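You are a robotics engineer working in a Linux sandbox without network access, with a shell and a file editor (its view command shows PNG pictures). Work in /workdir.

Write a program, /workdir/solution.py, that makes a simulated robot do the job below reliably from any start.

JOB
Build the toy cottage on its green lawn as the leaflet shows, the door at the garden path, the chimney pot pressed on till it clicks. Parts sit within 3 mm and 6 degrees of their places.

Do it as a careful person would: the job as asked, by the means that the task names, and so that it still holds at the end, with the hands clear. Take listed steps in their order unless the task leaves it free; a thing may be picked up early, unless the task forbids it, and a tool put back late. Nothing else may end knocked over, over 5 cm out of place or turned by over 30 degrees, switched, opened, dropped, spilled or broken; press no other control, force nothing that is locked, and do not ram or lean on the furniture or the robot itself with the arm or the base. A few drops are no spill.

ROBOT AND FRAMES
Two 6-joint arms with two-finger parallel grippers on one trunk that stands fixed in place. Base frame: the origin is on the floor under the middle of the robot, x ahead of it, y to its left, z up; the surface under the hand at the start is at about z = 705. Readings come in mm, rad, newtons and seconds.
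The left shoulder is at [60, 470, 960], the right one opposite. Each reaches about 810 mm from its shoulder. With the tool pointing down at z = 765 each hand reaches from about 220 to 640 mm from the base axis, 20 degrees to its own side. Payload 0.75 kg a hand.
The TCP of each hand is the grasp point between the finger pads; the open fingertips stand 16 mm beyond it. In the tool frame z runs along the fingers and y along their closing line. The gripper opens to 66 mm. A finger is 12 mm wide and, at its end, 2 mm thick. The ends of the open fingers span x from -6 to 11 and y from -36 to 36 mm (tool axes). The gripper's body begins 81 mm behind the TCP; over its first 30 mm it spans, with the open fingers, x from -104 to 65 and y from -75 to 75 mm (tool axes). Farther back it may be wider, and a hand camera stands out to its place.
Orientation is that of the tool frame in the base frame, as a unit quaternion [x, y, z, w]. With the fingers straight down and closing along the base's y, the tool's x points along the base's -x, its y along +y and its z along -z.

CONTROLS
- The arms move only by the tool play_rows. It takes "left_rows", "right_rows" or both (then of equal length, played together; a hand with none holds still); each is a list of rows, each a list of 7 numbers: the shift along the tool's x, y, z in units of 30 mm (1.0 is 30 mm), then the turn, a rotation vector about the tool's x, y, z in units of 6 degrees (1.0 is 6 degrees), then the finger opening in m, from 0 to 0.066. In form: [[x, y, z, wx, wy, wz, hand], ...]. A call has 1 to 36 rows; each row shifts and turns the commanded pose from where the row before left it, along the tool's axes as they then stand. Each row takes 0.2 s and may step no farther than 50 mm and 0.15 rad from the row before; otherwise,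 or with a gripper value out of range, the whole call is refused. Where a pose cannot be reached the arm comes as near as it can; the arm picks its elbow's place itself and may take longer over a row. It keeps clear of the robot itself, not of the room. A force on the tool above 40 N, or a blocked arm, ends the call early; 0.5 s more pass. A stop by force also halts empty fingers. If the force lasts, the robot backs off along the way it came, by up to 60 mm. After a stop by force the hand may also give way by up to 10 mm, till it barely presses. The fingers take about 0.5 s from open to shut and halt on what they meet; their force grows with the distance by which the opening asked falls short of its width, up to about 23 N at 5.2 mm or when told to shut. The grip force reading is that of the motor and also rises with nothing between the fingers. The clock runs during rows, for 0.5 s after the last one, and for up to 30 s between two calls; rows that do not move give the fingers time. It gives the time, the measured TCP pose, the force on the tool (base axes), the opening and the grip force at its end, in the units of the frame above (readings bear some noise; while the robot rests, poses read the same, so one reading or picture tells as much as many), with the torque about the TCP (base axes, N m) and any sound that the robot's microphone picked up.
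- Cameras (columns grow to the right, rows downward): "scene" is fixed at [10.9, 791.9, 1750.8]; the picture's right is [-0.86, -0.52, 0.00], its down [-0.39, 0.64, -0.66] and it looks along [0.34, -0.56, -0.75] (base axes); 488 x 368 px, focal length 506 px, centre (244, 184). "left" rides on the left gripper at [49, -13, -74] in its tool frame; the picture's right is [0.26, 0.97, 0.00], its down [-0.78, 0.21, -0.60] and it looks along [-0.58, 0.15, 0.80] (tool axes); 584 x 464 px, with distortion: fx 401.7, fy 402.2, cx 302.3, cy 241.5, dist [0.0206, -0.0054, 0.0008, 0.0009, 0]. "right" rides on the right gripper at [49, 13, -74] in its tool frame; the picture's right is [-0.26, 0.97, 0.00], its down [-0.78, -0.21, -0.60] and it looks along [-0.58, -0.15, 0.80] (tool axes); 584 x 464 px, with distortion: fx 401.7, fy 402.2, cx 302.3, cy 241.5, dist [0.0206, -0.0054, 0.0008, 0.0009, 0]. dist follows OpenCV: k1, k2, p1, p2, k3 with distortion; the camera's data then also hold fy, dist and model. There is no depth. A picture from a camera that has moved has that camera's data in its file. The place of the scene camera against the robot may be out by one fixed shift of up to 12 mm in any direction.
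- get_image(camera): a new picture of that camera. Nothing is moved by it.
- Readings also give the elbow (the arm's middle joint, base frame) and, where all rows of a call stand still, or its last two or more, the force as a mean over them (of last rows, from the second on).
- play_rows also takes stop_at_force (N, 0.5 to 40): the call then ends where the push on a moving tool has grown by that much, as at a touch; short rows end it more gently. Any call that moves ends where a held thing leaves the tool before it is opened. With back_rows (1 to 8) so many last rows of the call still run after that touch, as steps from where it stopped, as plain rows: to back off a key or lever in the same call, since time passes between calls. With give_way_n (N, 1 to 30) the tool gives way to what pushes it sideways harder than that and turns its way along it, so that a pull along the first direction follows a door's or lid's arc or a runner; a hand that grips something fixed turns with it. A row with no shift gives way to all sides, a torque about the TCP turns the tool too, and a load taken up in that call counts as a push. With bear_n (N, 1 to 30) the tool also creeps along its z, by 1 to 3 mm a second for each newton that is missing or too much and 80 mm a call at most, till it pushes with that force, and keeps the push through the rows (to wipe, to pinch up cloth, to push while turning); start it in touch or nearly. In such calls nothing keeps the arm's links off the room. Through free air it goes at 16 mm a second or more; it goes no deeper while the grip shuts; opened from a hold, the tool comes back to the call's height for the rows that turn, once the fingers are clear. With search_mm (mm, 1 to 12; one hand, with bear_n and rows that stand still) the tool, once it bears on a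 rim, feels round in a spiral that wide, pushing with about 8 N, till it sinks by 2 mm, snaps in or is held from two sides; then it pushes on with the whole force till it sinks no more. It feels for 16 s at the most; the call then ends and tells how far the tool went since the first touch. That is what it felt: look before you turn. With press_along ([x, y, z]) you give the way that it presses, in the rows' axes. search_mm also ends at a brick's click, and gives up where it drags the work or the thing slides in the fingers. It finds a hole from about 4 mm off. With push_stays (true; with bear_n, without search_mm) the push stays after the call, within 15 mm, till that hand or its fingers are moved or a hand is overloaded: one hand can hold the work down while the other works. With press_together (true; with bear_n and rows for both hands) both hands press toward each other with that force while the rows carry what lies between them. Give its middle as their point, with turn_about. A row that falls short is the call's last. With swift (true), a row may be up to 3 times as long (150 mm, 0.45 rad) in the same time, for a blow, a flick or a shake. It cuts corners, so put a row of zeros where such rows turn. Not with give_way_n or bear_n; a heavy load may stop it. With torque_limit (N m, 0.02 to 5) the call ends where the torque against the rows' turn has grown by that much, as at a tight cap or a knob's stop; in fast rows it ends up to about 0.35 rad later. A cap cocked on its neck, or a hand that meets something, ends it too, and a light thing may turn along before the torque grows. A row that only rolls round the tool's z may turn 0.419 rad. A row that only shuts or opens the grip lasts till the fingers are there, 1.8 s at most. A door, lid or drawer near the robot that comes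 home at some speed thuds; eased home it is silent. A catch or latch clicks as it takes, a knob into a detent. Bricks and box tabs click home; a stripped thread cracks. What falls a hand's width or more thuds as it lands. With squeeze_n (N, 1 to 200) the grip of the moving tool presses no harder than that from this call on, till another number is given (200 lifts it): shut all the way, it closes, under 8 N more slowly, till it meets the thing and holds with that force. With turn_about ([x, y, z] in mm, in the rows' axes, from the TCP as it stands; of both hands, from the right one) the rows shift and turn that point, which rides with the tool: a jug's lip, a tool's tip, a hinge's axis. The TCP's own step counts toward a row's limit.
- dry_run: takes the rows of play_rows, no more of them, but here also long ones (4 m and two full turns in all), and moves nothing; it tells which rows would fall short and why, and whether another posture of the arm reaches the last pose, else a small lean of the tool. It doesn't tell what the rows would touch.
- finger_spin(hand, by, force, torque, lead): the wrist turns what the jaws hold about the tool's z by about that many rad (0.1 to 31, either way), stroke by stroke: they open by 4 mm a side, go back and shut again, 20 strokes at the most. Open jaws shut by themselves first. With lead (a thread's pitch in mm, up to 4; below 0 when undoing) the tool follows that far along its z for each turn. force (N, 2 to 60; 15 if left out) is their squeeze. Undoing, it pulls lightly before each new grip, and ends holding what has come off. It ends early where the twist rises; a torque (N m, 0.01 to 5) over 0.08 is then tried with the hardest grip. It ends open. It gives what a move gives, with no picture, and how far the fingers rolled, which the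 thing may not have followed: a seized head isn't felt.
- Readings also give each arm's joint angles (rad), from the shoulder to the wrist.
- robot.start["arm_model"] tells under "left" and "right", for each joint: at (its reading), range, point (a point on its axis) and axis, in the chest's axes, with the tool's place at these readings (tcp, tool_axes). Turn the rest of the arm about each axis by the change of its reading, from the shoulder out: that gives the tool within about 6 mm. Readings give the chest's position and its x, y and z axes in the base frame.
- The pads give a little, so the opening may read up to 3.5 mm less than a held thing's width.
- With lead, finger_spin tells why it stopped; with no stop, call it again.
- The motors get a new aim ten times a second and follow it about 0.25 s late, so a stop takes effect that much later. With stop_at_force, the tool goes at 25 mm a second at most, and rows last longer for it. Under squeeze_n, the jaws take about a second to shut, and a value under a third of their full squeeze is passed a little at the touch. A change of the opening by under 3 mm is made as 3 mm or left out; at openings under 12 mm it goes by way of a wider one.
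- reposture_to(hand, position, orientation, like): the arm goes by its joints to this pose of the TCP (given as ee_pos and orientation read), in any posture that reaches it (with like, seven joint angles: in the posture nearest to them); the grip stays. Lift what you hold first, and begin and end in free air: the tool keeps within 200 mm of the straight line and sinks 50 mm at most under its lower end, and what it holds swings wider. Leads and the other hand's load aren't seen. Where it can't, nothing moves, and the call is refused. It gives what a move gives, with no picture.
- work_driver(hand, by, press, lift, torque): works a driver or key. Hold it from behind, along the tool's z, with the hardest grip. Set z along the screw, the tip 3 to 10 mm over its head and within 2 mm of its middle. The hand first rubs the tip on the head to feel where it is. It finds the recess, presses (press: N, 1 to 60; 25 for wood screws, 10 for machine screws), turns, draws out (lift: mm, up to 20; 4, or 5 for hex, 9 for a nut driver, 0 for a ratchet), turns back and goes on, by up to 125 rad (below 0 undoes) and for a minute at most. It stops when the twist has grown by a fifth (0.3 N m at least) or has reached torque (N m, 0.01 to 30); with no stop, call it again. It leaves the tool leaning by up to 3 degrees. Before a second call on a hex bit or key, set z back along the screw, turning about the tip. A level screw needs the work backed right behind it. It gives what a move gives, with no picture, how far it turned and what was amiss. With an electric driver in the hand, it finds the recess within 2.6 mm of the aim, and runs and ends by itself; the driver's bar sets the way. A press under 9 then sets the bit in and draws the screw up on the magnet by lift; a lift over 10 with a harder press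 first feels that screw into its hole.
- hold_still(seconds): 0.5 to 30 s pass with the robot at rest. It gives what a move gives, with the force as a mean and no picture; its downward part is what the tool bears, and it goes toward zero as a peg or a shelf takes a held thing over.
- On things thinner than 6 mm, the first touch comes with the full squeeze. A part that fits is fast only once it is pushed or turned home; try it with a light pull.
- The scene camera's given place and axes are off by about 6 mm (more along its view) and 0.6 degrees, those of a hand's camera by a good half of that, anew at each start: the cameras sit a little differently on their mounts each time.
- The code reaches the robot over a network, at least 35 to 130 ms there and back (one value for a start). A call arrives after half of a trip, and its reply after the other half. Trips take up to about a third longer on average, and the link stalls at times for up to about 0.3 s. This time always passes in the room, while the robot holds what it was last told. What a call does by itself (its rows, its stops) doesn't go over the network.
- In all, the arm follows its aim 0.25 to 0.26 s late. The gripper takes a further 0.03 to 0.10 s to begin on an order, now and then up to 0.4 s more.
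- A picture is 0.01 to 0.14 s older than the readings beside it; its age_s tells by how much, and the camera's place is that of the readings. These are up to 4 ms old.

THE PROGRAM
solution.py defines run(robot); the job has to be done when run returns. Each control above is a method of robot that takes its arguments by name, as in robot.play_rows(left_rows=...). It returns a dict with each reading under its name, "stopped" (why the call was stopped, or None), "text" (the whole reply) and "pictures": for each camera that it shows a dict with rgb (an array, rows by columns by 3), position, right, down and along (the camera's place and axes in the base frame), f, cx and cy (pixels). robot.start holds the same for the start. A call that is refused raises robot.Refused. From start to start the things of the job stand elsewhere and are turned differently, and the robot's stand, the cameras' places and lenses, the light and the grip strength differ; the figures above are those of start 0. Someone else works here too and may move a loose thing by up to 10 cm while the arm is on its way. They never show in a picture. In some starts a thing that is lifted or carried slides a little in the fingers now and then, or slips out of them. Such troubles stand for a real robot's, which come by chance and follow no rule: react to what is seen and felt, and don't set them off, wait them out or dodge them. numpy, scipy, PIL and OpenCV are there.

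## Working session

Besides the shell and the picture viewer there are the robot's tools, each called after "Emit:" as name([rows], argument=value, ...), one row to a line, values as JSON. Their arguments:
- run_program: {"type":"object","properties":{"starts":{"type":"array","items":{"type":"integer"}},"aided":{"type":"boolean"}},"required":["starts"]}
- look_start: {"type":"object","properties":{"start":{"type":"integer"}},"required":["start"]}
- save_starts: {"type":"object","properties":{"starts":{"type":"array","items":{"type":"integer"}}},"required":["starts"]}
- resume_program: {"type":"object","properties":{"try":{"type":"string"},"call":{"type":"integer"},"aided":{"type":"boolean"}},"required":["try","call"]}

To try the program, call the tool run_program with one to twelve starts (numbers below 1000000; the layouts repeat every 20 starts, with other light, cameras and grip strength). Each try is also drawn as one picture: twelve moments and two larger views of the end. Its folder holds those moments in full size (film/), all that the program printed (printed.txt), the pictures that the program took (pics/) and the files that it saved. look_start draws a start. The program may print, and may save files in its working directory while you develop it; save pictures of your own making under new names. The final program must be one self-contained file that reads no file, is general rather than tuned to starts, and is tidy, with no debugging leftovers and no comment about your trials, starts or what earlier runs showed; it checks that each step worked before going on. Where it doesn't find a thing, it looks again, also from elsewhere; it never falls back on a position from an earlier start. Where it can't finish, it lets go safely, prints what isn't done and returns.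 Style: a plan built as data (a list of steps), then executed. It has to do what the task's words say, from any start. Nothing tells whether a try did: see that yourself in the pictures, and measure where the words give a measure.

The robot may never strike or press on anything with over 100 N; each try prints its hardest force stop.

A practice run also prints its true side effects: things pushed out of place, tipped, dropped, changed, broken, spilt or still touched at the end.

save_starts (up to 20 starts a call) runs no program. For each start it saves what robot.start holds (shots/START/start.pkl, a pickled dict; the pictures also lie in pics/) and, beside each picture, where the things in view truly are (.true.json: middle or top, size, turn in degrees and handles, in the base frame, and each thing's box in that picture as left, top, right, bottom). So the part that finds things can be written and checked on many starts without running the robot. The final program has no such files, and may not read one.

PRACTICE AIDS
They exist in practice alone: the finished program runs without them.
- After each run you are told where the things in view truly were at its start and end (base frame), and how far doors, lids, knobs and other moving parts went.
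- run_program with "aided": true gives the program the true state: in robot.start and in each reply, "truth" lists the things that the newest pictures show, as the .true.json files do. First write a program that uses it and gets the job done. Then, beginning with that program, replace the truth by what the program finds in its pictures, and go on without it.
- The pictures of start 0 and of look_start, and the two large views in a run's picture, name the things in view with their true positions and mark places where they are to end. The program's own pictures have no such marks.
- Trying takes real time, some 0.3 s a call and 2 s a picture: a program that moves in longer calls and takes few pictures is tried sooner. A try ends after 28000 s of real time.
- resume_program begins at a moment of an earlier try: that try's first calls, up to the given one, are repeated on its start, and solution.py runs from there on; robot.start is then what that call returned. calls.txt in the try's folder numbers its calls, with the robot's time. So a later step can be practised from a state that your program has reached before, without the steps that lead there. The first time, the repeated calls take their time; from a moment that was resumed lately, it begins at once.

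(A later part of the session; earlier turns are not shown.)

```bash
cd /workdir && cat src/h_job.py
```

```text
# ---------------------------------------------------------------- finding things

class Lost(Trouble):
    """A thing is not where it was believed to be."""

    WORDS = "is not where it was"

    def __init__(self, thing):
        super().__init__(f"the {thing.name} {self.WORDS}")
        self.thing = thing


class PoorHold(Lost):
    """A part has slipped in or from the fingers, or can't get to its seat the way that it is held."""

    WORDS = "is not held as it has to be"


class Scout:
    """Knows the things of the job, and finds and checks them with the hands' cameras."""

    def __init__(self, rig):
        self.rig, self.world = rig, rig.world
        world = rig.world
        self.lawn = Thing(world, "lawn", lawn_shape(), "green", [(shift(z=22), 1)], 0.3)
        self.rack = Thing(world, "rack", rack_shape(), "yellow", [(np.eye(4), 1)], 0.3)
        self.posts = [make_post(world) for _ in POST_SLOTS]
        self.panels = [make_panel(world, length, colour)
                       for length, colour in ((69, "white"), (99, "yellow"), (99, "blue"), (69, "white"))]
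        self.roof, self.pot = make_roof(world), make_pot(world)
        self.parts = [*self.posts, *self.panels, self.roof, self.pot]
        for post, slot in zip(self.posts, POST_SLOTS):
            post.put(self.rack, slot, spreads(0.6, 0.2, 0.4, 1.5))
        for panel, slot in zip(self.panels, PANEL_SLOTS):
            panel.put(self.rack, slot, spreads(0.8, 0.2, 1.5, 0.7))
        self.views = {arm: world.match(arm.picture, arm.camera, arm.fingers) for arm in rig.arms}

    def look(self, *arms, without=()):
        """Matches the things in a new picture of each arm's camera. What doesn't fit is left out."""
        things = [thing for thing in (self.lawn, *self.parts) if thing.known() and thing not in without]
        self.views = {}
        for arm in arms:
            picture, before = self.rig.shoot(arm), self.world.snapshot()
            self.views[arm] = matches = self.world.match(picture, arm.camera, things + arm.fingers, without)
            fitting = [body for body, match in matches.items() if match.count < 8 or match.share > 0.35]
            if len(fitting) < len(matches):
                self.world.restore(before)
                matches.update(self.world.match(picture, arm.camera, fitting, without) if fitting else {})

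    def confirm(self, thing, play=None, about=np.eye(4)):
        """Whether, by the last look, the thing may be at its place or else is seen within this play of it."""
        family = thing.family()
        match = overall(self.views.values(), family)
        if match.share < 0.65 and play is not None:
            before = self.world.snapshot()
            for arms in itertools.permutations(self.views):
                thing.loosen(play, about)
                wider = overall([self.world.match(arm.picture, arm.camera, family) for arm in arms], family)
                if wider.share > 0.55 and np.prod(wider) > 1.3 * np.prod(match) + 4:
                    note('moved', thing.name, match, wider)
                    return True
                self.world.restore(before)
        return match.count < (8 if thing in self.parts else 25) or match.share > 0.35

    def allow_for_pushes(self):
        """Work on the cottage shifts the lawn a little, and its parts within their play."""
        self.lawn.loosen(spreads(0.4, 0.0, 0.0, 0.2))
        for part in self.lawn.family()[1:]:
            part.loosen(spreads(0.2, 0.1, 0.4, 0.3))

    def overlook(self, point, distances):
        """Brings a free hand's camera over the point, as near as it may, and gives that arm."""
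        rig, options = self.rig, []
        for arm in [arm for arm in rig.arms if not arm.held]:
            for (rank, distance), lean, roll in itertools.product(enumerate(distances), (0, 15, 30), range(0, 360, 20)):
                away = point - arm.chain.shoulder
                axes = about_z(np.arctan2(away[1], away[0])) @ about_y(np.pi - lean * DEG) @ about_z(roll * DEG)
                tool = pose(point - distance * axes[:, 2], axes) @ inverse(arm.camera.local)
                effort = rank + lean / 30 + np.linalg.norm(away) / 200
                options += [(cost + effort + 0.1 * np.abs(posture - arm.angles).sum(), arm, posture)
                            for posture, cost in arm.postures(tool)]
        free = (option for option in sorted(options, key=lambda option: option[0])
                if Space(rig, option[1], [rig.other(option[1])], [66]).clearance(option[2]) > 19)
        for _, arm, posture in itertools.islice(free, 3):
            with suppress(NoWay):
                rig.go(arm, [posture], 66)
                return arm
        raise NoWay("no hand gets a view")

    def close_up(self, thing):
        return self.overlook(thing.middle(), 125 + 1.3 * thing.shape.radius + np.array([0, 45, 100, 170]))

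    def spot(self, thing, arm):
        """Searches a new picture for the thing, and puts it where it fits best. Tells whether it has."""
        rig, world, family = self.rig, self.world, thing.family()
        self.look(arm, without=family)
        search, figure = Search(world, arm.picture, arm.camera, family), thing.figure()
        finds = [find for rest, turns in thing.rests
                 for find in search.places(figure, thing.colour, shift(z=TABLE) @ rest, turns,
                                           lambda seed: seed[0] < rig.back)]
        finds = sorted([find for find in finds if find.score > 0.18], key=lambda find: -find.score)
        before, best, tried = world.snapshot(), (1.5, None), []
        for find in [find for find in finds if find.score > 0.65 * finds[0].score]:
            for placed in [find.placed] + thing.look_alikes(find.placed):
                if any(gap(placed, old)[0] < 5 and gap(placed, old)[1] < 0.3 for old in tried):
                    continue
                tried.append(placed)
                thing.put(None, placed, np.zeros(6))
                about = thing.upright()
                thing.loosen(spreads(40, thing.unsure, thing.unsure / 2, 30), about)
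                thing.tie(arm.camera, about, placed @ about, spreads(2 + 0.02 * figure.radius, 100, 50, 5))
                match = overall([world.match(arm.picture, arm.camera, family + arm.fingers)], family)
                note('   spot',thing.name,'%.2f'%find.score,np.round(thing.middle()),np.round(thing.placed()[:3,2],2),int(yaw_of(thing.placed())/DEG),'%.2f/%d'%match)
                afloat = (thing.middle() - apply(placed, thing.shape.middle))[2] / max(thing.unsure, 3)
                best = max(best, (match.count * (match.share - 0.5) - afloat ** 2 / 2, world.snapshot()),
                           key=lambda option: option[0])
                world.restore(before)
        world.restore(best[1] or before)
        return best[1] is not None

    def find(self, thing, hint, within=np.inf):
        """Looks for the thing from high up, first around the hint, and then from close by."""
        hint, before = np.r_[hint[:2], TABLE], (thing.parent, thing.local)
        lookouts = [point for point in box((300, 450), range(-480, 481, 160), (TABLE,))
                    if np.linalg.norm(point - hint) < within]
        for point in [hint] + sorted(lookouts, key=lambda point: np.linalg.norm(point - hint)):
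            with suppress(Trouble):
                if not self.spot(thing, self.overlook(point, (420, 470))):
                    continue
                arm = self.close_up(thing)
                if not self.spot(thing, arm):
                    self.look(arm)
                    if not self.confirm(thing):
                        raise Lost(thing)
                if thing is self.rack:
                    self.rig.back = thing.middle()[0] + 150
                return
            thing.put(*before, spreads(2, 1, 1, 2))
        raise Trouble(f"the {thing.name} is nowhere to be seen")

    def find_again(self, thing):
        """Finds a thing that has moved, either with what it stands on or by itself."""
        hint = thing.middle()
        if thing.parent:
            with suppress(Trouble):
                self.find(thing.root(), thing.root().middle(), 200)
                self.look(*self.views)
                if self.confirm(thing, spreads(3, 2, 3, 6), thing.upright()):
                    return
        self.find(thing, hint)

    def missing(self):
        """The parts of the cottage that neither the last look nor a closer one shows where they were put."""
        def doubtful(part):
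            match = overall(self.views.values(), [part])
            return match.count > 20 and match.share < 0.15

        for part in list(filter(doubtful, self.lawn.family()[1:])):
            note('doubtful', part.name)
            self.look(self.close_up(part))
            if doubtful(part):
                yield part

    def inspect(self):
        """Looks over the finished cottage, and makes sure that all that shows of it is in its place."""
        self.look(self.overlook(self.roof.middle(), (260, 320, 380)))
        for part in self.missing():
            raise Lost(part)


# ---------------------------------------------------------------- the work

class Builder:
    """Takes parts and puts them in their seats, looking before and after each move."""

    ATTEMPTS = 7
    SLIDE = np.array([1.5, 0.05, 2.0, 0.1 * DEG, 2.5 * DEG, 0.1 * DEG])

    def __init__(self, scout):
        self.scout, self.rig, self.world = scout, scout.rig, scout.world
        self.orders = {}

    def approach(self, part, hold, backed, opening):
        """Brings a hand to the part. The function gives the tool's pose at a distance before its goal."""
        rig, arm = self.rig, hold.arm
        rig.go(arm, hold.postures, opening)
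        for distance, loose in ((25, spreads(1.2, 2.0, 1.0, 1.0)), (0, spreads(0.7, 0.8, 0.8, 0.8))):
            self.scout.look(arm)
            if not self.scout.confirm(part, spreads(4, 2, 3, 6), part.upright()):
                raise Lost(part)
            target = backed(part.placed() @ hold.tool, distance)
            rig.glide(arm, target)
            rig.hone(arm, target, np.eye(4), loose, 3)

    def close_on(self, part, hold, backed):
        """Shuts the fingers on the part."""
        arm = hold.arm
        self.approach(part, hold, backed, part.width + 12)
        self.rig.grip(arm, 0)
        note('gripped', arm.opening, tw(to_twist(inverse(part.placed() @ hold.tool) @ arm.placed())))
        if not part.fills(arm.opening):
            raise Lost(part)
        part.put(arm, inverse(hold.tool), np.array([1, 0.3, 1, 0.5 * DEG, 1.5 * DEG, 0.5 * DEG]), hold.tool)
        arm.held = part

    def check_hold(self, arm, *watchers):
        """Sees how the part lies in the fingers now."""
        part = arm.held
        part.loosen(self.SLIDE, inverse(part.local))
        self.scout.look(arm, *watchers)
        self.scout.confirm(part, 5 * self.SLIDE, inverse(part.local))
        if not part.fills(arm.opening):
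            raise PoorHold(part)

    def watch(self, arm):
        """Looks at the held part and the cottage with both cameras."""
        self.check_hold(arm, self.rig.other(arm))
        if not self.scout.confirm(self.scout.lawn, spreads(3, 0.1, 0.05, 2)):
            raise Lost(self.scout.lawn)

    def let_go(self, arm, backed):
        """Opens the fingers and draws them back."""
        part, arm.held = arm.held, None
        self.rig.grip(arm, part.width + 10)
        self.rig.glide(arm, backed(arm.placed(), 45))

    def fetch(self, part, seat):
        """Gets the part into a hand that can put it in the seat, and gives that delivery."""
        rig = self.rig
        if part.parent not in rig.arms:
            hold = Planner(rig, part, seat()).pickup()
            note('pickup', hold.arm.name, '%.1f' % hold.cost, tw(to_twist(hold.tool)))
            self.close_on(part, hold, above)
            part.origin = part.placed() if part.origin is None else part.origin
            rig.glide(hold.arm, above(hold.arm.placed(), LIFT))
            self.back_off(hold.arm)
            self.check_hold(hold.arm)
        for _ in range(3):
            arm, planner = part.parent, Planner(rig, part, seat())
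            put = planner.delivery(arm)
            relay = planner.relay([Hold(0.0, arm, inverse(part.local), None)], 3.0, put.cost if put else np.inf)
            if put and not relay:
                return put
            if not relay:
                break
            note('relay', '%.1f' % relay.cost, tw(to_twist(relay.taker.tool)))
            rig.park(relay.taker.arm)
            rig.go(arm, [relay.meeting])
            self.check_hold(arm)
            self.close_on(part, relay.taker, behind)
            self.let_go(arm, behind)
            self.back_off(arm)
            self.check_hold(part.parent)
        raise PoorHold(part)

    def post_watch(self, put, base, seat):
        """Sets the free hand where it sees best how the other one brings the part to the seat."""
        rig, arm, watcher, part = self.rig, put.arm, self.rig.other(put.arm), put.arm.held
        space, focus = Space(rig, watcher, openings=[66]), above(seat, part.entry)
        for posture in put.postures:
            space.mind(posture)
        ready = arm.chain.nearest(above(focus, 5) @ inverse(part.local), put.postures[1])
        with arm.imagined(ready):
            known = self.world.insight(arm.picture, arm.camera, [part, base], focus)
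        for distances in ((185, 250), (320, 400)):
            with arm.imagined(ready):
                posture = rig.vantage(space, [part, base], focus, known, distances)
            note('vantage', posture)
            if posture is not None:
                with suppress(NoWay):
                    rig.travel(watcher, posture)
                    rig.grip(watcher, 66)
                    return

    def align(self, arm, target, about, loose):
        """Brings a frame on the held part to where the target function says, as both cameras see it."""
        part = arm.held
        self.rig.glide(arm, above(target(), 8), part.local @ about)
        for attempt in range(5):
            self.watch(arm)
            miss = np.abs(to_twist(inverse(part.placed() @ about) @ target()))
            note('align', attempt, tw(miss))
            if np.linalg.norm(miss[:3]) > 4:
                self.rig.glide(arm, above(target(), 1.5), part.local @ about)
            self.rig.hone(arm, target(), part.local @ about, loose, 4)
            if attempt and (miss < 3 * loose).all():
                return
        raise Trouble(f"the {part.name} can't be lined up")

    def settle(self, arm, target, about, loose, within):
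        """Gets a frame on the held part down to within this height over the target.

        While the part stands on an edge, it is swayed, and now and then lifted, lined up and lowered anew.
        """
        rig, frame = self.rig, arm.held.local @ about
        for count in range(12):
            height = (arm.placed() @ frame - target)[2, 3]
            if height < within:
                return
            if count % 4 < 3:
                rig.nudge(arm, pose(2 * around(count)) @ target, frame, loose)
            else:
                rig.hone(arm, above(target, height + 2.5), frame, loose, 4)
                rig.creep(arm, above(target, height + 1.5), target, frame, loose)
            note('feel', tw(to_twist(inverse(target) @ arm.held.placed() @ about)), arm.force)
        if (arm.placed() @ frame - target)[2, 3] > within:
            raise Trouble(f"the {arm.held.name} is caught")

    def ease(self, arm, stages, about, loose):
        """Leads a frame on the held part through these poses, and makes sure that nothing holds it up."""
        for first, last in zip(stages, stages[1:]):
            self.rig.creep(arm, first, last, arm.held.local @ about, loose)
            note('ease', tw(to_twist(inverse(last) @ arm.held.placed() @ about)), arm.force)
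            self.settle(arm, last, about, loose, 3.0)

    def lower(self, arm, target):
        """Lowers the held part along its guides."""
        for _ in range(2):
            self.rig.glide(arm, target, arm.held.local, 6.0)
            note('lower', tw(to_twist(inverse(target) @ arm.held.placed())), arm.force)
            if (arm.held.placed() - target)[2, 3] < 5.0:
                return
        self.settle(arm, target, np.eye(4), spreads(0.5, 1.2, 0.7, 0.5), 5.0)

    def check_entry(self, arm, seat, height, aside):
        """Makes sure that the held part has gone in: it is no higher over the seat and no farther aside than this."""
        self.scout.allow_for_pushes()
        self.watch(arm)
        miss = to_twist(inverse(seat()) @ arm.held.placed())
        note('entered', tw(miss))
        if miss[2] > height or np.linalg.norm(miss[:2]) > aside:
            raise Trouble(f"the {arm.held.name} has not gone in")

    def plant(self, arm, seat):
        """Lowers a post into its socket in a soft grip, which lets the socket's bevel lead it."""
        entry = arm.held.entry
        self.align(arm, lambda: above(seat(), entry + 3), np.eye(4), spreads(0.6, 1.5, 0.6, 0.7))
        self.rig.grip(arm, 0, 2.5)
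        self.ease(arm, [above(seat(), entry + 2), above(seat(), entry - 7)], np.eye(4), spreads(0.4, 1.2, 0.7, 0.7))
        self.check_entry(arm, seat, entry - 3.5, 6)
        self.lower(arm, above(seat(), -1))

    def slide_in(self, arm, seat):
        """Leads a panel into the grooves, one lower corner before the other, and down."""
        panel = arm.held
        half = panel.shape.high[0]

        def gate():
            tops = apply(inverse(seat()), self.post_tops())
            one, other = (tops[np.linalg.norm(tops[:, :2] - (way * half, 0), axis=1).argmin()] for way in (1, -1))
            return seat() @ shift(*(one + other) / 2) @ spin(z=(one - other)[1] / (one - other)[0])

        def corner(way, inward, height, rise):
            return gate() @ shift(way * (half - inward), 0, height) @ spin(y=way * rise / (2 * half))

        way = max((1, -1), key=lambda way: arm.chain.stretch(
            corner(way, 2, 3, 7) @ shift(-way * half) @ inverse(panel.local)))
        about, loose = shift(way * half), np.array([0.8, 0.4, 1.2, 0.8 * DEG, 0.7 * DEG, 0.4 * DEG])
        self.align(arm, lambda: corner(way, 2, 3, 7), about, 1.3 * loose)
        stages = ((2, 2, 7), (2, -4.5, 7), (-1, -4.5, 7), (-1, -6, 1.5), (0, -10, 0))
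        self.ease(arm, [corner(way, *stage) for stage in stages], about, loose)
        self.check_entry(arm, seat, panel.entry - 6, 5)
        for height in (55, 30, 10, -1):
            self.lower(arm, above(seat(), height))

    def post_tops(self):
        return np.array([apply(post.placed(), (0, 0, POST_HEIGHT)) for post in self.scout.posts])

    def sink(self, arm, seat):
        """Lowers the roof straight onto the posts, however they lean."""
        entry = arm.held.entry

        def over(height):
            tops = apply(inverse(seat()), self.post_tops())[:, :2]
            holes = np.sign(tops) * SOCKET
            yaw = (holes[:, 0] * tops[:, 1] - holes[:, 1] * tops[:, 0]).sum() / (holes ** 2).sum()
            return seat() @ shift(*tops.mean(0), height) @ spin(z=yaw)

        self.align(arm, lambda: over(entry + 3.5), np.eye(4), spreads(0.6, 1.5, 0.6, 0.5))
        self.ease(arm, [over(entry + 2.5), over(entry - 4), seat()], np.eye(4), spreads(0.4, 1.2, 0.6, 0.4))
        self.check_entry(arm, seat, entry - 3.5, 4)

    def cap(self, arm, seat):
        """Sets the pot on the chimney's peg, feeling round for it, and pushes it on as far as the fingers hold it."""
        rig, pot = self.rig, arm.held
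        loose = spreads(0.3, 1.0, 1.2, 8)
        self.align(arm, lambda: above(seat(), pot.entry + 2.5), np.eye(4), 1.3 * loose)
        rig.heard = ""
        self.ease(arm, [above(seat(), pot.entry + 1.5), above(seat(), pot.entry - 5.5)], np.eye(4), loose)
        self.check_entry(arm, seat, pot.entry - 2, 3)
        self.ease(arm, [above(seat(), pot.entry - 5.5), seat()], np.eye(4), loose)
        self.press(arm, 3)

    def press(self, arm, give):
        """Pushes down ever harder, at last with a slight sway, till the pot clicks or the tool has sunk this far."""
        rig, eased, height, push = self.rig, arm.aim, arm.placed()[2, 3], 0.0
        for k in range(24):
            if "snap" in rig.heard or arm.placed()[2, 3] < height - give:
                break
            push += 3 * (arm.force[2] < 27)
            rig.bear(arm, eased, 4 * (arm.force[2] > 20) * around(k) - push * UP)
            note('bear', '%.1f' % (arm.placed()[2, 3] - height), arm.force, rig.heard)
        rig.play(arm, [eased], 1)

    def press_home(self):
        """Presses the pot on with the fingertips, one on each side of its axis, unless it has clicked already."""
        rig, pot = self.rig, self.scout.pot
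        touches = [grasp((0, 0, pot.shape.high[2] + 2), 0, tilt, 0, edge=np.sign(tilt)) for tilt in range(-48, 49, 12)]
        for _ in range(4):
            if "snap" in rig.heard:
                return
            with suppress(Trouble):
                planner = Planner(rig, pot, pot.placed())
                hold = cheapest(planner.roomy(hold) for arm in rig.arms for touch in touches
                                for hold in planner.deliveries(arm, touch))
                if hold:
                    note('touch', hold.arm.name, tw(to_twist(hold.tool)))
                    self.approach(pot, hold, above, 7)
                    self.press(hold.arm, 6)
            for arm in rig.arms:
                self.withdraw(arm)
        if "snap" not in rig.heard:
            raise Trouble("the pot has not clicked")

    def attempt(self, part, base, local, insert):
        """Takes the part from wherever it is, puts it in its seat, which lies so on the base, and checks it."""
        rig, scout = self.rig, self.scout
        put = self.fetch(part, lambda: base.placed() @ local)
        arm, watcher = put.arm, rig.other(put.arm)
        local = local @ put.tool @ part.local
        note('put', arm.name, '%.1f' % put.cost, tw(to_twist(put.tool)))

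        def seat():
            return base.placed() @ local

        rig.go(arm, put.postures)
        self.post_watch(put, base, seat())
        self.watch(arm)
        insert(arm, seat)
        part.put(base, local, spreads(0.6, 2.0, 0.7, 1.2))
        self.let_go(arm, above)
        scout.allow_for_pushes()
        scout.look(watcher, arm)
        if not self.seated(part, local):
            part.loosen(spreads(1, 2, 1.5, 1.5))
            scout.look(scout.close_up(part))
            if not self.seated(part, local):
                raise Lost(part)
        part.tie(base, np.eye(4), seat(), spreads(0.5, 0.2, 0.8, 1.5))

    def seated(self, part, local):
        """Whether the last look shows the part in its seat."""
        seen = self.scout.confirm(part, spreads(3, 8, 4, 4))
        miss = to_twist(inverse(local) @ part.local)
        note('SEATED', part.name, seen, tw(miss), tw(part.doubt(part.parent)))
        return seen and np.linalg.norm(np.r_[miss[:2], max(miss[2], 0)]) < 2.4 and np.linalg.norm(miss[3:5]) < 4 * DEG

    def withdraw(self, arm):
        """Gets a hand clear after trouble: it lifts what it holds, or else opens and backs away."""
        rig, part = self.rig, arm.held
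        if arm.aim is None:
            rig.relax(arm)
        if part:
            rig.grip(arm, 0)
            if arm.opening < 1.0:
                arm.held = None
                part.put(None, NOWHERE @ part.placed(), np.zeros(6))
            else:
                part.loosen(2 * self.SLIDE, inverse(part.local))
        elif arm.asked == 0:
            rig.grip(arm, min(arm.opening + 12, 66))
        self.back_off(arm)

    def back_off(self, arm):
        """Draws the hand straight up or back till it and its load are in free air."""
        rig, space = self.rig, Space(self.rig, arm)
        for _ in range(5):
            if space.clearance(arm.true_angles()) > 10:
                break
            ways = [backed(arm.placed(), 30) for backed in ((above,) if arm.held else (above, behind))]
            rig.glide(arm, max(ways, key=lambda tool: space.clearance(arm.chain.nearest(tool, arm.true_angles()))))

    def fit(self, part, base, seats, insert):
        """Puts the part in the farthest free seat. After trouble it finds what has moved, and tries again."""
        free = [seat for seat in seats if all(gap(seat, other.local)[0] > 10 for other in base.family()[1:])]
        local = max(free, key=lambda seat: np.linalg.norm((base.placed() @ seat)[:3, 3] - part.middle()))
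        self.orders[part], trouble = (base, seats, insert), None
        for _ in range(self.ATTEMPTS):
            try:
                if trouble:
                    self.recover(part, trouble)
                self.attempt(part, base, local, insert)
                break
            except Trouble as new:
                print(f"{part.name}: {new}")
                note('TROUBLE', new)
                trouble = new
        else:
            raise trouble
        for other in self.scout.missing():
            self.scout.find(other, other.middle())
            self.fit(other, *self.orders[other])

    def recover(self, part, trouble):
        """Gets the hands clear, sets down what is poorly held, and finds what is lost."""
        for arm in sorted(self.rig.arms, key=lambda arm: arm.held is not None):
            self.withdraw(arm)
            if arm.held and isinstance(trouble, PoorHold):
                self.put_aside(arm)
        self.scout.allow_for_pushes()
        if isinstance(trouble, Lost) and trouble.thing.root() not in self.rig.arms:
            if part.parent in self.rig.arms:
                self.rig.park(part.parent)
            self.scout.find_again(trouble.thing)
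        if not part.known():
            self.scout.find(part, part.middle())

    def carry_off(self, arm):
        """Carries the held part over a free spot, and gives its pose there. All but posts go back where they lay."""
        rig, part = self.rig, arm.held
        still = Space(rig, arm).still
        spots = box(rig.back - np.arange(60, 250, 30), range(-450, 451, 30), (TABLE,))
        spots = sorted(spots, key=lambda spot: np.linalg.norm(spot - part.middle()))
        places = (pose(spot, about_z(yaw * DEG)) for spot in spots for yaw in range(0, 360, 60))
        free = (placed for placed in places
                if all(shape.distance(part.shape, back @ placed, 16) > 15 for shape, back, _ in still))
        for placed in itertools.chain([] if part in self.scout.posts else [part.origin], free):
            put = Planner(rig, part, above(placed, 3)).delivery(arm)
            if put:
                with suppress(NoWay):
                    rig.go(arm, put.postures)
                    return placed @ put.tool @ part.local
        raise Trouble(f"there is no place to set the {part.name} down")

    def put_aside(self, arm):
        """Sets the held part down and lets it go."""
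        placed = self.carry_off(arm)
        try:
            self.rig.glide(arm, above(placed, 22), arm.held.local)
            self.scout.look(arm)
            self.rig.hone(arm, above(placed, 14), arm.held.local, spreads(0.5, 2.0, 0.7, 0.7))
            self.lower(arm, above(placed, -1))
        except Trouble:
            self.rig.relax(arm)
        arm.held.hang_on(None)
        self.let_go(arm, above)

    def stand_down(self):
        """Leaves both hands empty and clear of the work."""
        for arm in self.rig.arms:
            with suppress(Trouble):
                self.withdraw(arm)
                if arm.held:
                    self.put_aside(arm)
        for arm in self.rig.arms:
            with suppress(Trouble):
                self.rig.park(arm)


def overall(views, bodies):
    """How well these bodies fit in these pictures, all taken together."""
    matches = [view[body] for view in views for body in bodies if body in view]
    count = sum(match.count for match in matches)
    return Match(sum(map(np.prod, matches)) / max(count, 1e-6), count)


def around(count):
    """Level directions, one for each count, that soon cover the whole circle."""
    return about_z(2.4 * count)[:, 0]


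def above(frame, height):
    return shift(z=height) @ frame


def behind(tool, distance):
    return tool @ shift(z=-distance)
```

```bash
cd /workdir && cat src/f_rig.py src/g_parts.py src/i_plan.py
```

```text
# ---------------------------------------------------------------- room to move

class Space:
    """The room that one arm has while everything else stands still."""

    ENOUGH, APART = 30.0, 22.0

    def __init__(self, rig, arm, without=(), openings=()):
        self.rig, self.arm, self.other = rig, arm, rig.other(arm)
        self.moving = arm.pieces(*(openings or [arm.opening]))
        if arm.held and arm.held not in without:
            self.moving.append((arm.held.shape, arm.held.local, 0.0))
        self.still = [(body.shape, inverse(body.placed()), 0.0) for body in rig.world.bodies
                      if body.shape and body.root() not in rig.arms and body not in without]
        self.without, self.theirs, self.their_links = without, [], np.zeros((0, 3))
        if self.other not in without:
            self.mind(self.other.true_angles())

    def mind(self, angles):
        """Keeps clear of the other arm in this posture, too."""
        back = self.other.placed() @ inverse(self.other.chain.tool(angles))
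        self.theirs += [(body.shape, inverse(body.placed()) @ back, self.APART) for body in self.rig.world.bodies
                        if body.shape and body.root() is self.other and body not in self.without]
        self.their_links = np.vstack([self.their_links, self.other.chain.beads(angles)])

    def clearance(self, angles):
        """The least distance, beyond what is wanted in any case, from the arm in this posture to anything."""
        tool, links = self.arm.chain.tool(angles), self.arm.chain.beads(angles)
        least = min(self.ENOUGH, self.rig.bounds(links[2:]).min() - Chain.THICKNESS)
        for shape, back, spare in self.still + self.theirs:
            least = min(least, shape.distances(apply(back, links)).min() - Chain.THICKNESS - spare)
        if len(self.their_links):
            apart = np.linalg.norm(links[:, None] - self.their_links, axis=2).min()
            least = min(least, apart - 2 * Chain.THICKNESS - self.APART)
        for shape, local, own_spare in self.moving:
            placed = tool @ local
            least = min(least, self.rig.bounds(apply(placed, shape.points)).min() - 4.5 * own_spare)
            if len(self.their_links):
                apart = shape.distances(apply(inverse(placed), self.their_links)).min()
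                least = min(least, apart - Chain.THICKNESS - self.APART)
            for other, back, spare in self.still + self.theirs:
                if least > -1:
                    spare += own_spare
                    least = other.distance(shape, back @ placed, least + spare) - spare
        return least

    def passable(self, first, last, margins):
        """Whether the joints can go evenly from one posture to the other, with the margins at its ends."""
        count = int(np.abs(last - first) @ (650, 650, 500, 300, 300, 120) / 30) + 2
        shares = np.arange(1, count) / count
        for share in shares[np.argsort(np.abs(shares - 0.5) % 0.25)]:
            needed = min(18.0, margins[0] + 6 * share * count - 6, margins[1] + 6 * (1 - share) * count - 6)
            if self.clearance(first + share * (last - first)) < needed:
                return False
        return True

    def route(self, first, last):
        """Postures by which the arm gets from the first to the last one."""
        chain = self.arm.chain
        ends = [(posture, self.clearance(posture)) for posture in (first, last)]
        if self.passable(first, last, (ends[0][1], ends[1][1])):
            return [last]
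        trees = [[(posture, margin, [posture])] for posture, margin in ends]
        for attempt in range(300):
            near, far = trees[attempt % 2], trees[1 - attempt % 2]
            start, margin, path = near[self.rig.world.random.integers(len(near))]
            tool = chain.tool(start)
            if attempt < 6:
                tool[:3, 3] += (40 + 25 * attempt) * (UP - 0.2 * unit(tool[:3, 3] - chain.shoulder))
                between = chain.nearest(tool, start)
            else:
                between = start + self.rig.world.random.random() * (far[0][0] - start) * self.rig.world.random.random(6)
                between += self.rig.world.random.normal((0, -0.15, -0.05, 0, 0, 0), (0.15, 0.2, 0.2, 0.3, 0.3, 0.3))
            if chain.slack(between) < 0.05 or chain.stretch(chain.tool(between)) < 30 or self.clearance(between) < 18 \
                    or not self.passable(start, between, (margin, 18)):
                continue
            near.append((between, 18, path + [between]))
            for end, end_margin, rest in far[:1] + far[1:][-3:]:
                if self.passable(between, end, (18, end_margin)):
                    whole = path + [between] + rest[::-1]
                    return (whole[::-1] if attempt % 2 else whole)[1:]
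        raise NoWay(f"the {self.arm.name} arm finds no free way")


# ---------------------------------------------------------------- moving and looking

class Rig:
    """The robot: moves its arms against their friction, and keeps the world up to date."""

    def __init__(self, robot):
        self.robot, self.world = robot, World()
        self.left, self.right = self.arms = [Arm(self.world, side, robot.start) for side in ("left", "right")]
        self.back = 520.0
        self.heard = ""

    def other(self, arm):
        return self.right if arm is self.left else self.left

    def bounds(self, points):
        """How far points keep from the table, the robot's trunk and whatever stands behind the kit."""
        x, _, z = points.T
        behind = np.maximum(0.92 * (self.back - x) + 0.38 * (z - TABLE), z - TABLE - 290)
        return np.minimum.reduce([z - TABLE, behind, np.maximum(x - 125, z - 1010)])

    def call(self, arm, control, **arguments):
        """Uses a control that moves this arm."""
        try:
            reply = getattr(self.robot, control)(**arguments)
        except self.robot.Refused as refusal:
            raise NoWay(f"the {arm.name} arm was refused a move: {refusal}") from None
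        for each in self.arms:
            each.read(reply)
        self.heard += str(reply.get("heard") or "")
        if reply["stopped"]:
            arm.aim = None
            raise Trouble(f"the {arm.name} arm was stopped: {reply['stopped']}")

    def play(self, arm, aims, still, **options):
        """Sends the arm's command through these joint angles."""
        tools = [arm.chain.tool(aim) for aim in [arm.aim, *aims]]
        rows = []
        for first, last in zip(tools, tools[1:]):
            far, angle = gap(first, last)
            count = int(max(far / 45, angle / 0.14)) + 1
            stages = [blend(first, last, k / count) for k in range(count + 1)]
            rows += [to_twist(inverse(a) @ b) / np.repeat([30, 6 * DEG], 3) for a, b in zip(stages, stages[1:])]
        rows = [[*map(float, row), arm.asked / 1000] for row in rows + [np.zeros(6)] * still]
        arm.aim = aims[-1] if aims else arm.aim
        for first in range(0, len(rows), 36):
            self.call(arm, "play_rows", **{f"{arm.name}_rows": rows[first:first + 36]}, **options)

    def grip(self, arm, opening, newtons=200):
        arm.asked = float(opening)
        self.play(arm, [], 3, squeeze_n=newtons)

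    def steer(self, arm, goals):
        """Leads the joints through these readings, making up for the lag that friction gives them."""
        start = last = arm.angles
        lag, aims = arm.aim - arm.angles, []
        arm.drift *= np.exp(-np.abs(goals[-1] - start).max() / 0.05)
        for goal in goals:
            moving = np.abs(goal - last) > 3e-4
            needed = np.where(moving, np.where(goal > last, *arm.lags(goal)), lag)
            if np.abs(needed - lag).max() > 0.012:
                aims.append(last + needed)
            lag, last = needed, np.where(moving, goal, last)
            aims.append(last + lag)
        self.play(arm, aims, 1)
        arm.learn(start)

    def bear(self, arm, aim, force):
        """Has the tool push with about this force more than it does with that command."""
        levers = arm.chain.rates(arm.true_angles(), pose(arm.placed()[:3, 3]))[:3]
        self.play(arm, [aim + force @ levers * arm.COMPLIANCE], 2)

    def go(self, arm, postures, opening=None):
        """Travels to the first posture, once the other hand, if it is empty, is out of the way of them all."""
        other, opening = self.other(arm), arm.asked if opening is None else opening
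        if opening < arm.asked:
            self.grip(arm, opening)
        with_it, without_it = Space(self, arm), Space(self, arm, [other])
        if not other.held and any(with_it.clearance(posture) < min(without_it.clearance(posture), 10) - 0.1
                                  for posture in postures):
            self.park(other)
        try:
            self.travel(arm, postures[0])
        except NoWay:
            if other.held:
                raise
            self.park(other)
            self.travel(arm, postures[0])
        if opening > arm.asked:
            self.grip(arm, opening)

    def park(self, arm):
        side = np.sign(arm.chain.shoulder[1])
        posture, _ = min(arm.postures(shift(340, 400 * side, 1010) @ DOWNWARD), key=lambda option: option[1])
        if np.abs(posture - arm.true_angles()).max() > 0.15:
            self.travel(arm, posture)

    def travel(self, arm, posture):
        """Takes the arm to a posture through free air."""
        for stage in Space(self, arm).route(arm.true_angles(), posture):
            self.swing(arm, stage)

    def swing(self, arm, posture, splits=2):
        """Moves the joints evenly to a posture. If the robot refuses that, it goes in halves, and at last by rows."""
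        arm.drift[:] = 0
        reading = posture - arm.error_at(posture)
        try:
            self.command(arm, reading + np.where(reading > arm.angles, *arm.lags(reading)))
        except NoWay:
            if splits:
                for stage in ((arm.true_angles() + posture) / 2, posture):
                    self.swing(arm, stage, splits - 1)
            else:
                note('by rows', arm.angles, reading)
                count = int(np.abs(reading - arm.angles).max() / 0.05) + 2
                self.steer(arm, list(np.linspace(arm.angles, reading, count)[1:]))
                note('by rows, missed', arm.angles - reading)
                if np.abs(arm.angles - reading).max() > 0.1:
                    arm.aim = None
                    raise NoWay(f"the {arm.name} arm can't get there") from None

    def command(self, arm, aim):
        """Sets the arm's command to these joint angles, whatever it was."""
        tool, like = arm.chain.tool(aim), np.zeros(7)
        like[Chain.JOINTS] = aim * arm.chain.signs
        self.call(arm, "reposture_to", hand=arm.name, position=tool[:3, 3].tolist(), like=like.tolist(),
                  orientation=Rotation.from_matrix(tool[:3, :3]).as_quat().tolist())
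        arm.aim = aim

    def relax(self, arm):
        """Takes all push out of the command of an arm that was stopped or is caught."""
        arm.drift[:], arm.aim = 0, arm.angles
        with suppress(NoWay):
            self.command(arm, arm.angles + arm.lags(arm.angles).mean(0))

    def glide(self, arm, target, about=np.eye(4), step=8.0):
        """Moves a frame on the tool straight to the target."""
        posture = arm.true_angles()
        start = arm.chain.tool(posture) @ about
        far, angle = gap(start, target)
        count = int(max(far, 150 * angle) / step) + 1
        goals = []
        for k in range(1, count + 1):
            posture = arm.chain.nearest(blend(start, target, k / count) @ inverse(about), posture)
            goals.append(posture - arm.error_at(posture))
        self.steer(arm, goals)

    def nudge(self, arm, target, about, loose):
        """One small move toward the target. The wrist, which moves by jerks, is used only where it is needed."""
        frame = arm.placed() @ about
        rates = arm.chain.rates(arm.true_angles(), frame) / loose[:, None]
        miss = to_twist(inverse(frame) @ target) / loose
        used = np.ones(6, bool)
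        for _ in range(3):
            change = np.zeros(6)
            change[used] = np.linalg.solve(rates[:, used].T @ rates[:, used] + np.eye(used.sum()) / 0.04 ** 2,
                                           rates[:, used].T @ miss)
            used &= np.abs(change) > np.array([0.4, 0.6, 0.9, 4, 3.5, 5]) * 1e-3
        self.steer(arm, [arm.angles + change * used])

    def hone(self, arm, target, about, loose, tries=6):
        """Nudges till a frame on the tool is at the target, within these bounds along its own axes."""
        for _ in range(tries):
            if (np.abs(to_twist(inverse(arm.placed() @ about) @ target)) < loose).all():
                break
            self.nudge(arm, target, about, loose)

    def creep(self, arm, first, last, about, loose):
        """Leads a frame on the tool from one pose to another in short moves, each of which corrects the one before."""
        far, angle = gap(first, last)
        count = int(max(far, 100 * angle) / 2.3) + 1
        for k in range(1, count + 1):
            self.nudge(arm, blend(first, last, k / count), about, loose)

    def shoot(self, arm):
        arm.expose(self.robot.get_image(camera=arm.name)["pictures"][arm.name])
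        return arm.picture

    def vantage(self, space, bodies, focus, known, distances):
        """The free posture from which the camera adds most to what is known of the bodies at the focus, or None."""
        arm, options, loose = space.arm, [], spreads(0.4, 1.2, 0.5, 0.6)
        to_tool = spin(x=-0.06) @ inverse(arm.camera.local)
        for azimuth, tilt, roll, distance in itertools.product(range(0, 360, 24), (15, 32, 46, 57, 67),
                                                               range(0, 360, 36), distances):
            axes = about_z(azimuth * DEG) @ about_y(np.pi - tilt * DEG) @ about_z(roll * DEG)
            tool = pose(focus[:3, 3] - distance * axes[:, 2], axes) @ to_tool
            options += [(cost + 0.15 * np.abs(posture - arm.angles).sum(), (azimuth, tilt, distance), posture)
                        for posture, cost in arm.postures(tool)]
        best, tried = (np.inf, None), set()
        for cost, place, posture in sorted(options, key=lambda option: option[0]):
            if cost > best[0] or len(tried) > 60:
                break
            if place not in tried and space.clearance(posture) >= 19:
                tried.add(place)
                with arm.imagined(posture):
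                    information = known + self.world.insight(arm.picture, arm.camera, bodies, focus)
                left = np.linalg.inv(information * np.outer(loose, loose) + np.eye(6) / 25)
                best = min(best, (cost + 1.5 * np.log(1 + 3 * np.einsum("kii", left).sum()), posture),
                           key=lambda option: option[0])
        return best[1]


# ---------------------------------------------------------------- the things of the job

Grasp = namedtuple("Grasp", "tool cost")
NOWHERE = shift(z=-1000)


def grasp(point, way, tilt, depth, cost=0.0, edge=0):
    """The tool on a part: turned and leaning by these degrees, the fingertips that far beyond the point.

    With an edge, -1 or 1, that edge of the fingertips is aimed at the point, rather than their middle.
    """
    tool = shift(*point) @ spin(z=way * DEG) @ DOWNWARD @ spin(y=tilt * DEG) @ shift(4.7 * edge - 4.2, 0, depth - 16)
    return Grasp(tool, cost + (tilt / 40) ** 2 * (1.0 if tilt > 0 else 1.3))


class Thing(Body):
    """Something to be found: by its colour, in one of the ways that it can rest on the table or a tray."""

    def __init__(self, world, name, shape, colour, rests, unsure=3.0):
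        """A rest is a pose over the table and how often it repeats in a turn; its height is unsure by so much."""
        super().__init__(world, name, None, NOWHERE, np.zeros(6), shape)
        self.colour, self.rests, self.unsure = colour, rests, unsure

    def middle(self):
        return apply(self.placed(), self.shape.middle)

    def known(self):
        return self.middle()[2] > TABLE / 2

    def family(self):
        """The thing and all that rides on it."""
        return [self] + [member for body in self.world.bodies if body.parent is self for member in body.family()]

    def figure(self):
        """The shape that the thing shows, with all that rides on it."""
        back = inverse(self.placed())
        return Shape([Solid(apply(back @ member.placed(), solid.points), solid.colour)
                      for member in self.family() for solid in member.shape.solids if solid.weight])

    def look_alikes(self, placed):
        """The poses in which the thing would look much as in this one: end for end, if it is small."""
        middle = pose(apply(placed, self.shape.middle))
        small_and_lying = self.shape.radius < 30 and abs(placed[2, 2]) < 0.5
        return [middle @ spin(z=np.pi) @ inverse(middle) @ placed] if small_and_lying else []

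    def upright(self):
        """A frame on the thing, at its middle, with the axes of the base."""
        return inverse(self.placed()) @ pose(self.middle())


class Part(Thing):
    """A piece of the cottage, with the ways to hold it and the turns that leave it the same."""

    def __init__(self, world, name, shape, colour, rests, width, grasps, handover, turns, entry, hover):
        """The fingers span the width; to hand the part over costs so much. It is carried to the hover height
        over its seat; lowered from there, it first meets something at the entry height."""
        super().__init__(world, name, shape, colour, [(shift(z=TRAY_FLOOR / 2) @ rest, n) for rest, n in rests])
        self.width, self.grasps, self.handover, self.entry, self.hover = width, grasps, handover, entry, hover
        self.twins = [spin(z=2 * np.pi * k / turns) for k in range(turns)]
        self.origin = None

    def fills(self, opening):
        """Whether fingers that have shut to this opening hold the part by its width."""
        return -3.5 < opening - self.width < 2.5


def make_post(world):
    grasps = [grasp((0, 0, height), 0, tilt, 8, cost) for height, cost in ((85, 0.0), (90, 0.4), (55, 0.5), (42, 0.8))
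              for tilt in range(-56, 81, 8)]
    rests = [(np.eye(4), 4), (shift(z=10) @ spin(y=90 * DEG), 2)]
    return Part(world, "post", post_shape(), "brown", rests, 20.0, grasps, 1.2, 4, SOCKET_DEPTH, POST_HEIGHT + 12)


def make_panel(world, length, colour):
    grasps = [grasp((along, 0, 67), 0, tilt, 7, abs(along) / 40) for tilt in range(-56, 65, 8)
              for along in (-24, -16, -8, 0, 8, 16, 24)]
    rests = [(np.eye(4), 2), (shift(z=2.5) @ spin(x=90 * DEG), 1)]
    return Part(world, f"{colour} panel", panel_shape(length, colour), colour, rests, 5.0, grasps, 0.8, 2,
                POST_HEIGHT - SOCKET_DEPTH, POST_HEIGHT + 9)


def make_roof(world):
    grasps = [grasp((0, 0, height), way, tilt, 6, cost) for way, height, cost in ((0, 62, 0.0), (90, 66, 0.4))
              for tilt in range(-56, 57, 8)]
    return Part(world, "roof", roof_shape(), "red", [(np.eye(4), 2)], 27.7, grasps, 4.0, 2, 8.0, 35.0)


def make_pot(world):
    grasps = [Grasp(grasp((0, 0, 12), 0, tilt, 5).tool, 0.3 * (tilt < 0)) for tilt in range(-90, 91, 10)]
    rests = [(np.eye(4), 24), (shift(z=8.9) @ spin(y=87 * DEG), 1), (shift(z=24) @ spin(y=np.pi), 24)]
    return Part(world, "pot", pot_shape(), "orange", rests, 17.8, grasps, 4.0, 24, 8.7, 35.0)


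# ---------------------------------------------------------------- the plan

Step = namedtuple("Step", "words action arguments")


def make_plan(scout, builder):
    """The steps of the leaflet. The lawn's y points away from the garden path."""
    lawn, roof, pot = scout.lawn, scout.roof, scout.pot
    one_side, door, back, other_side = scout.panels
    sockets = [shift(*SOCKET * corner, -SOCKET_DEPTH) for corner in CORNERS]
    sides = [shift(way * SOCKET[0]) @ spin(z=np.pi / 2) for way in (1, -1)]
    left, ahead, right = ((400, y) for y in (320, 0, -320))
    return [
        Step("find the rack", scout.find, (scout.rack, left)),
        Step("find the roof", scout.find, (roof, right)),
        Step("find the lawn", scout.find, (lawn, ahead)),
        *[Step(f"stand post {number} in a socket", builder.fit, (post, lawn, sockets, builder.plant))
          for number, post in enumerate(scout.posts, 1)],
        Step("slide in the back wall", builder.fit, (back, lawn, [shift(y=SOCKET[1])], builder.slide_in)),
        Step("slide in one side wall", builder.fit, (one_side, lawn, sides, builder.slide_in)),
        Step("slide in the other side wall", builder.fit, (other_side, lawn, sides, builder.slide_in)),
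        Step("slide in the door at the path", builder.fit, (door, lawn, [shift(y=-SOCKET[1])], builder.slide_in)),
        Step("set the roof on", builder.fit, (roof, lawn, [shift(z=PANEL_HEIGHT)], builder.sink)),
        Step("find the chimney pot", scout.find, (pot, right)),
        Step("set the pot on the chimney", builder.fit, (pot, roof, [shift(z=CHIMNEY_HEIGHT)], builder.cap)),
        Step("press the pot on till it clicks", builder.press_home, ()),
        Step("check the cottage", scout.inspect, ()),
    ]


def run(robot):
    scout = Scout(Rig(robot))
    builder = Builder(scout)
    plan = make_plan(scout, builder)
    for number, step in enumerate(plan):
        note('=====', step.words)
        try:
            step.action(*step.arguments)
        except Exception as trouble:
            note('EXC', __import__('traceback').format_exc())
            print(f"Gave up: {trouble}.")
            print("Not done:", "; ".join(left.words for left in plan[number:]))
            note('GAVE UP', trouble)
            break
    else:
        print("The cottage is built.")
    builder.stand_down()
```

```bash
cd /workdir && cat replay.py && cat t83.py && grep -n "TROUBLE\|=====\|entered" runs/039_start200/printed.txt | cut -c1-200 | head -70
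```

```text
"""Replays a recorded try through the program that made it (open loop), to look at its state."""
import pickle,glob,json,sys,os,numpy as np
from PIL import Image
class Stop(BaseException): pass
class Replay:
    class Refused(Exception): pass
    def __init__(s,run):
        s.d=os.path.abspath(sorted(glob.glob('/workdir/runs/%s*'%run))[0]); n=int(s.d.split('start')[-1])
        s.start=pickle.load(open(f'/workdir/shots/{n}/start.pkl','rb')); s.R=pickle.load(open(s.d+'/raw.pkl','rb')); s.i=0
        s.pics=sorted(p for p in glob.glob(s.d+'/pics/*.json') if '/000_' not in p and 'true' not in p); s.p=0
    def get_image(s,camera):
        r=s.R[s.i]; assert r[0]=='shoot' and r[1]==camera,(s.i,r[0]); s.i+=1
        f=s.pics[s.p]; s.p+=1; d=json.load(open(f)); d['rgb']=np.array(Image.open(f[:-4]+'png').convert('RGB')); return {'pictures':{camera:d}}
    def __getattr__(s,c):
        def f(**k):
            r=s.R[s.i]
            if c=='reposture_to' and (r[0]!=c or np.abs(np.subtract(k['position'],r[1]['position'])).max()>3): raise s.Refused('no')
            assert r[0]==c,(s.i,r[0],c); s.i+=1; return dict(r[2],text='')
        return f
def load(run):
    rb=Replay(run); os.makedirs('/tmp/rp',exist_ok=True); os.chdir('/tmp/rp'); G={}; exec(compile(open(rb.d+'/solution.py').read(),'solution','exec'),G); G['TR']['quiet']=1; return rb,G
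from replay import *
import itertools
rb,G=load('036_start113'); P=G['Planner']; _r=P.relay
def relay(self,takes,margin):
    r=_r(self,takes,margin)
    if r is None and takes[0].arm.held:
        take=takes[0]; tw,to_twist=G['tw'],G['to_twist']
        print('call',rb.i,tw(to_twist(take.tool)),take.tool[:3,2])
        arm=self.rig.other(take.arm)
        puts=[put for g in self.part.grasps for put in self.deliveries(arm,g)]
        print(len(puts))
        for put in sorted(puts,key=lambda p:p.cost):
            for twin in self.part.twins:
                tool=twin@put.tool; dot=take.tool[:3,2]@tool[:3,2]
                if dot<0.6:
                    print('%.2f'%put.cost,np.round(tool[:3,3]),np.round(tool[:3,2],2),'dot %.2f'%dot,[self.side_by_side(take,tool,m) for m in (3,0)],bool(self.roomy(put)))
        raise Stop
    return r
P.relay=relay
try: G['run'](rb)
except Stop: pass
```

```bash
cd /workdir && ls runs/039_start200 | head -20; cat runs/039_start200/printed.txt | cut -c1-200 | head -40; cat rw.py; cat tracing.py | head -60
```

```text
calls.txt
col.pkl
d001.jpg
d002.jpg
d003.jpg
d004.jpg
d005.jpg
d006.jpg
d007.jpg
d008.jpg
d009.jpg
d010.jpg
d011.jpg
d012.jpg
d013.jpg
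d014.jpg
d015.jpg
d016.jpg
d017.jpg
d018.jpg
yellow panel: the left arm was stopped: stopped in row 8 (left hand): the held thing left the tool; the commanded pose is now the measured one
roof: the roof is not where it was
roof: the left arm finds no free way
roof: the left arm finds no free way
The cottage is built.
import sys,pickle,glob,numpy as np
d=sorted(glob.glob('runs/%s*'%sys.argv[1]))[0]; R=pickle.load(open(d+'/raw.pkl','rb')); a,b=int(sys.argv[2]),int(sys.argv[3])
for i,r in enumerate(R,1):
    if a<=i<=b:
        if r[0]=='shoot': print(i,'shoot',r[1]); continue
        c,k,rep,_=r; s=k.get('hand') or ('left' if 'left_rows' in k else 'right'); rows=k.get(s+'_rows')
        print(i,c[:9],s,len(rows) if rows else '',round(rows[-1][6]*1000) if rows else '',k.get('squeeze_n',''),'t',rep['clock'],rep[s+'_ee_pos'],'F',rep[s+'_ft_force'],'open',rep[s+'_opening'],rep[s+'_gripper_force'],rep.get('heard') or '',rep['stopped'] or '')
# ---- development tracing
TR={'raw':[],'n':0,'steer':[],'calls':0,'truth':None,'log':open('trace.txt','w'),'t0':time.process_time()}
def say(*a): print(*a,file=TR['log'],flush=True)
note=say
def tw(t): return np.r_[t[:3],t[3:]/DEG]
_match=World.match
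def match(self,picture,camera,bodies,*a,**k):
    before=[b.placed() for b in bodies]; self.debug=None
    r=_match(self,picture,camera,bodies,*a,**k); TR['n']+=1
    txt=' '.join('%s %.2f/%d'%(b.name,m.share,m.count) for b,m in r.items() if m.count>2)
    say('  match d%03d call %d'%(TR['n'],TR['calls']),camera.parent.name,txt)
    if self.debug and not TR.get('quiet'): cv2.imwrite('d%03d.jpg'%TR['n'],draw(picture,self,'%d %s'%(TR['n'],txt)),[1,90])
    return r
World.match=match
class Spy:
    def __init__(s,robot,rig): s.r=robot; s.rig=rig; s.Refused=robot.Refused; s.start=robot.start
    def __getattr__(s,control):
        def f(**k):
            try: r=getattr(s.r,control)(**k)
            except Exception as e: say('  REFUSED',control,str(e)[:100],k.get('hand'),np.round(k.get('position',0)),np.array(k.get('like',0))); raise
            if control=='get_image': return r
            TR['calls']+=1; TR['raw'].append((control,k,{a:b for a,b in r.items() if a not in ('pictures','truth','text')},[(a.aim,a.chain.own(r[a.name+'_joint angles'])) for a in s.rig.arms]))
            extra=[l for l in r['text'].split('\n') if l.strip() and 'joints allow' not in l and not l.startswith(('head pan','left_','right_','clock','chest','truth','left joints','right joints'))]
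            if r['stopped'] or extra: say('  call',TR['calls'],control,'stopped',r['stopped'],str(extra)[:400])
            return r
        return f
_init=Rig.__init__
def init(self,robot): _init(self,robot); self.robot=Spy(robot,self)
Rig.__init__=init
_shoot=Rig.shoot
def shoot(self,arm):
    TR['calls']+=1; p=_shoot(self,arm); TR['raw'].append(('shoot',arm.name,p.given,[(a.aim,a.angles) for a in self.arms])); return p
Rig.shoot=shoot
_steer=Rig.steer
def steer(self,arm,goals,*a,**k):
    a0,aim0=arm.angles,arm.aim; r=_steer(self,arm,goals,*a,**k); TR['steer'].append((arm.name,a0,aim0,goals[-1],arm.aim,arm.angles,arm.load,len(goals),arm.force)); return r
Rig.steer=steer
def truth(robot,name):
    return [t for t in robot.start['truth'] if name in t['name']]
def true_pose(t,dz=0): return pose((t['centre'][0],t['centre'][1],t['foot_top_z'][0]+dz),about_z(t['yaw']*DEG))
def finish(): pickle.dump(TR['raw'],open('raw.pkl','wb')); pickle.dump(TR['steer'],open('steer.pkl','wb')); say('cpu',time.process_time()-TR['t0'])
_look=Scout.look
TR['col']=[]
def look(self,*arms,without=()):
    _look(self,*arms,without=without)
    for k,arm in enumerate(arms):
        bodies=list(self.views[arm]); o=self.world.outline(arm.picture,arm.camera,bodies,without)
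        TR['col'].append(dict(call=TR['calls']-len(arms)+k+1,arm=arm.name,tint=arm.picture.tint,o={a:np.float32(b) if b.dtype==float else b for a,b in o._asdict().items() if a!='per_twist'},names=[b.name for b in bodies],held=[b.root() in self.rig.arms for b in bodies],m=[tuple(self.views[arm][b]) for b in bodies]))
Scout.look=look
_finish=finish
def finish(): pickle.dump(TR['col'],open('col.pkl','wb')); _finish()
```

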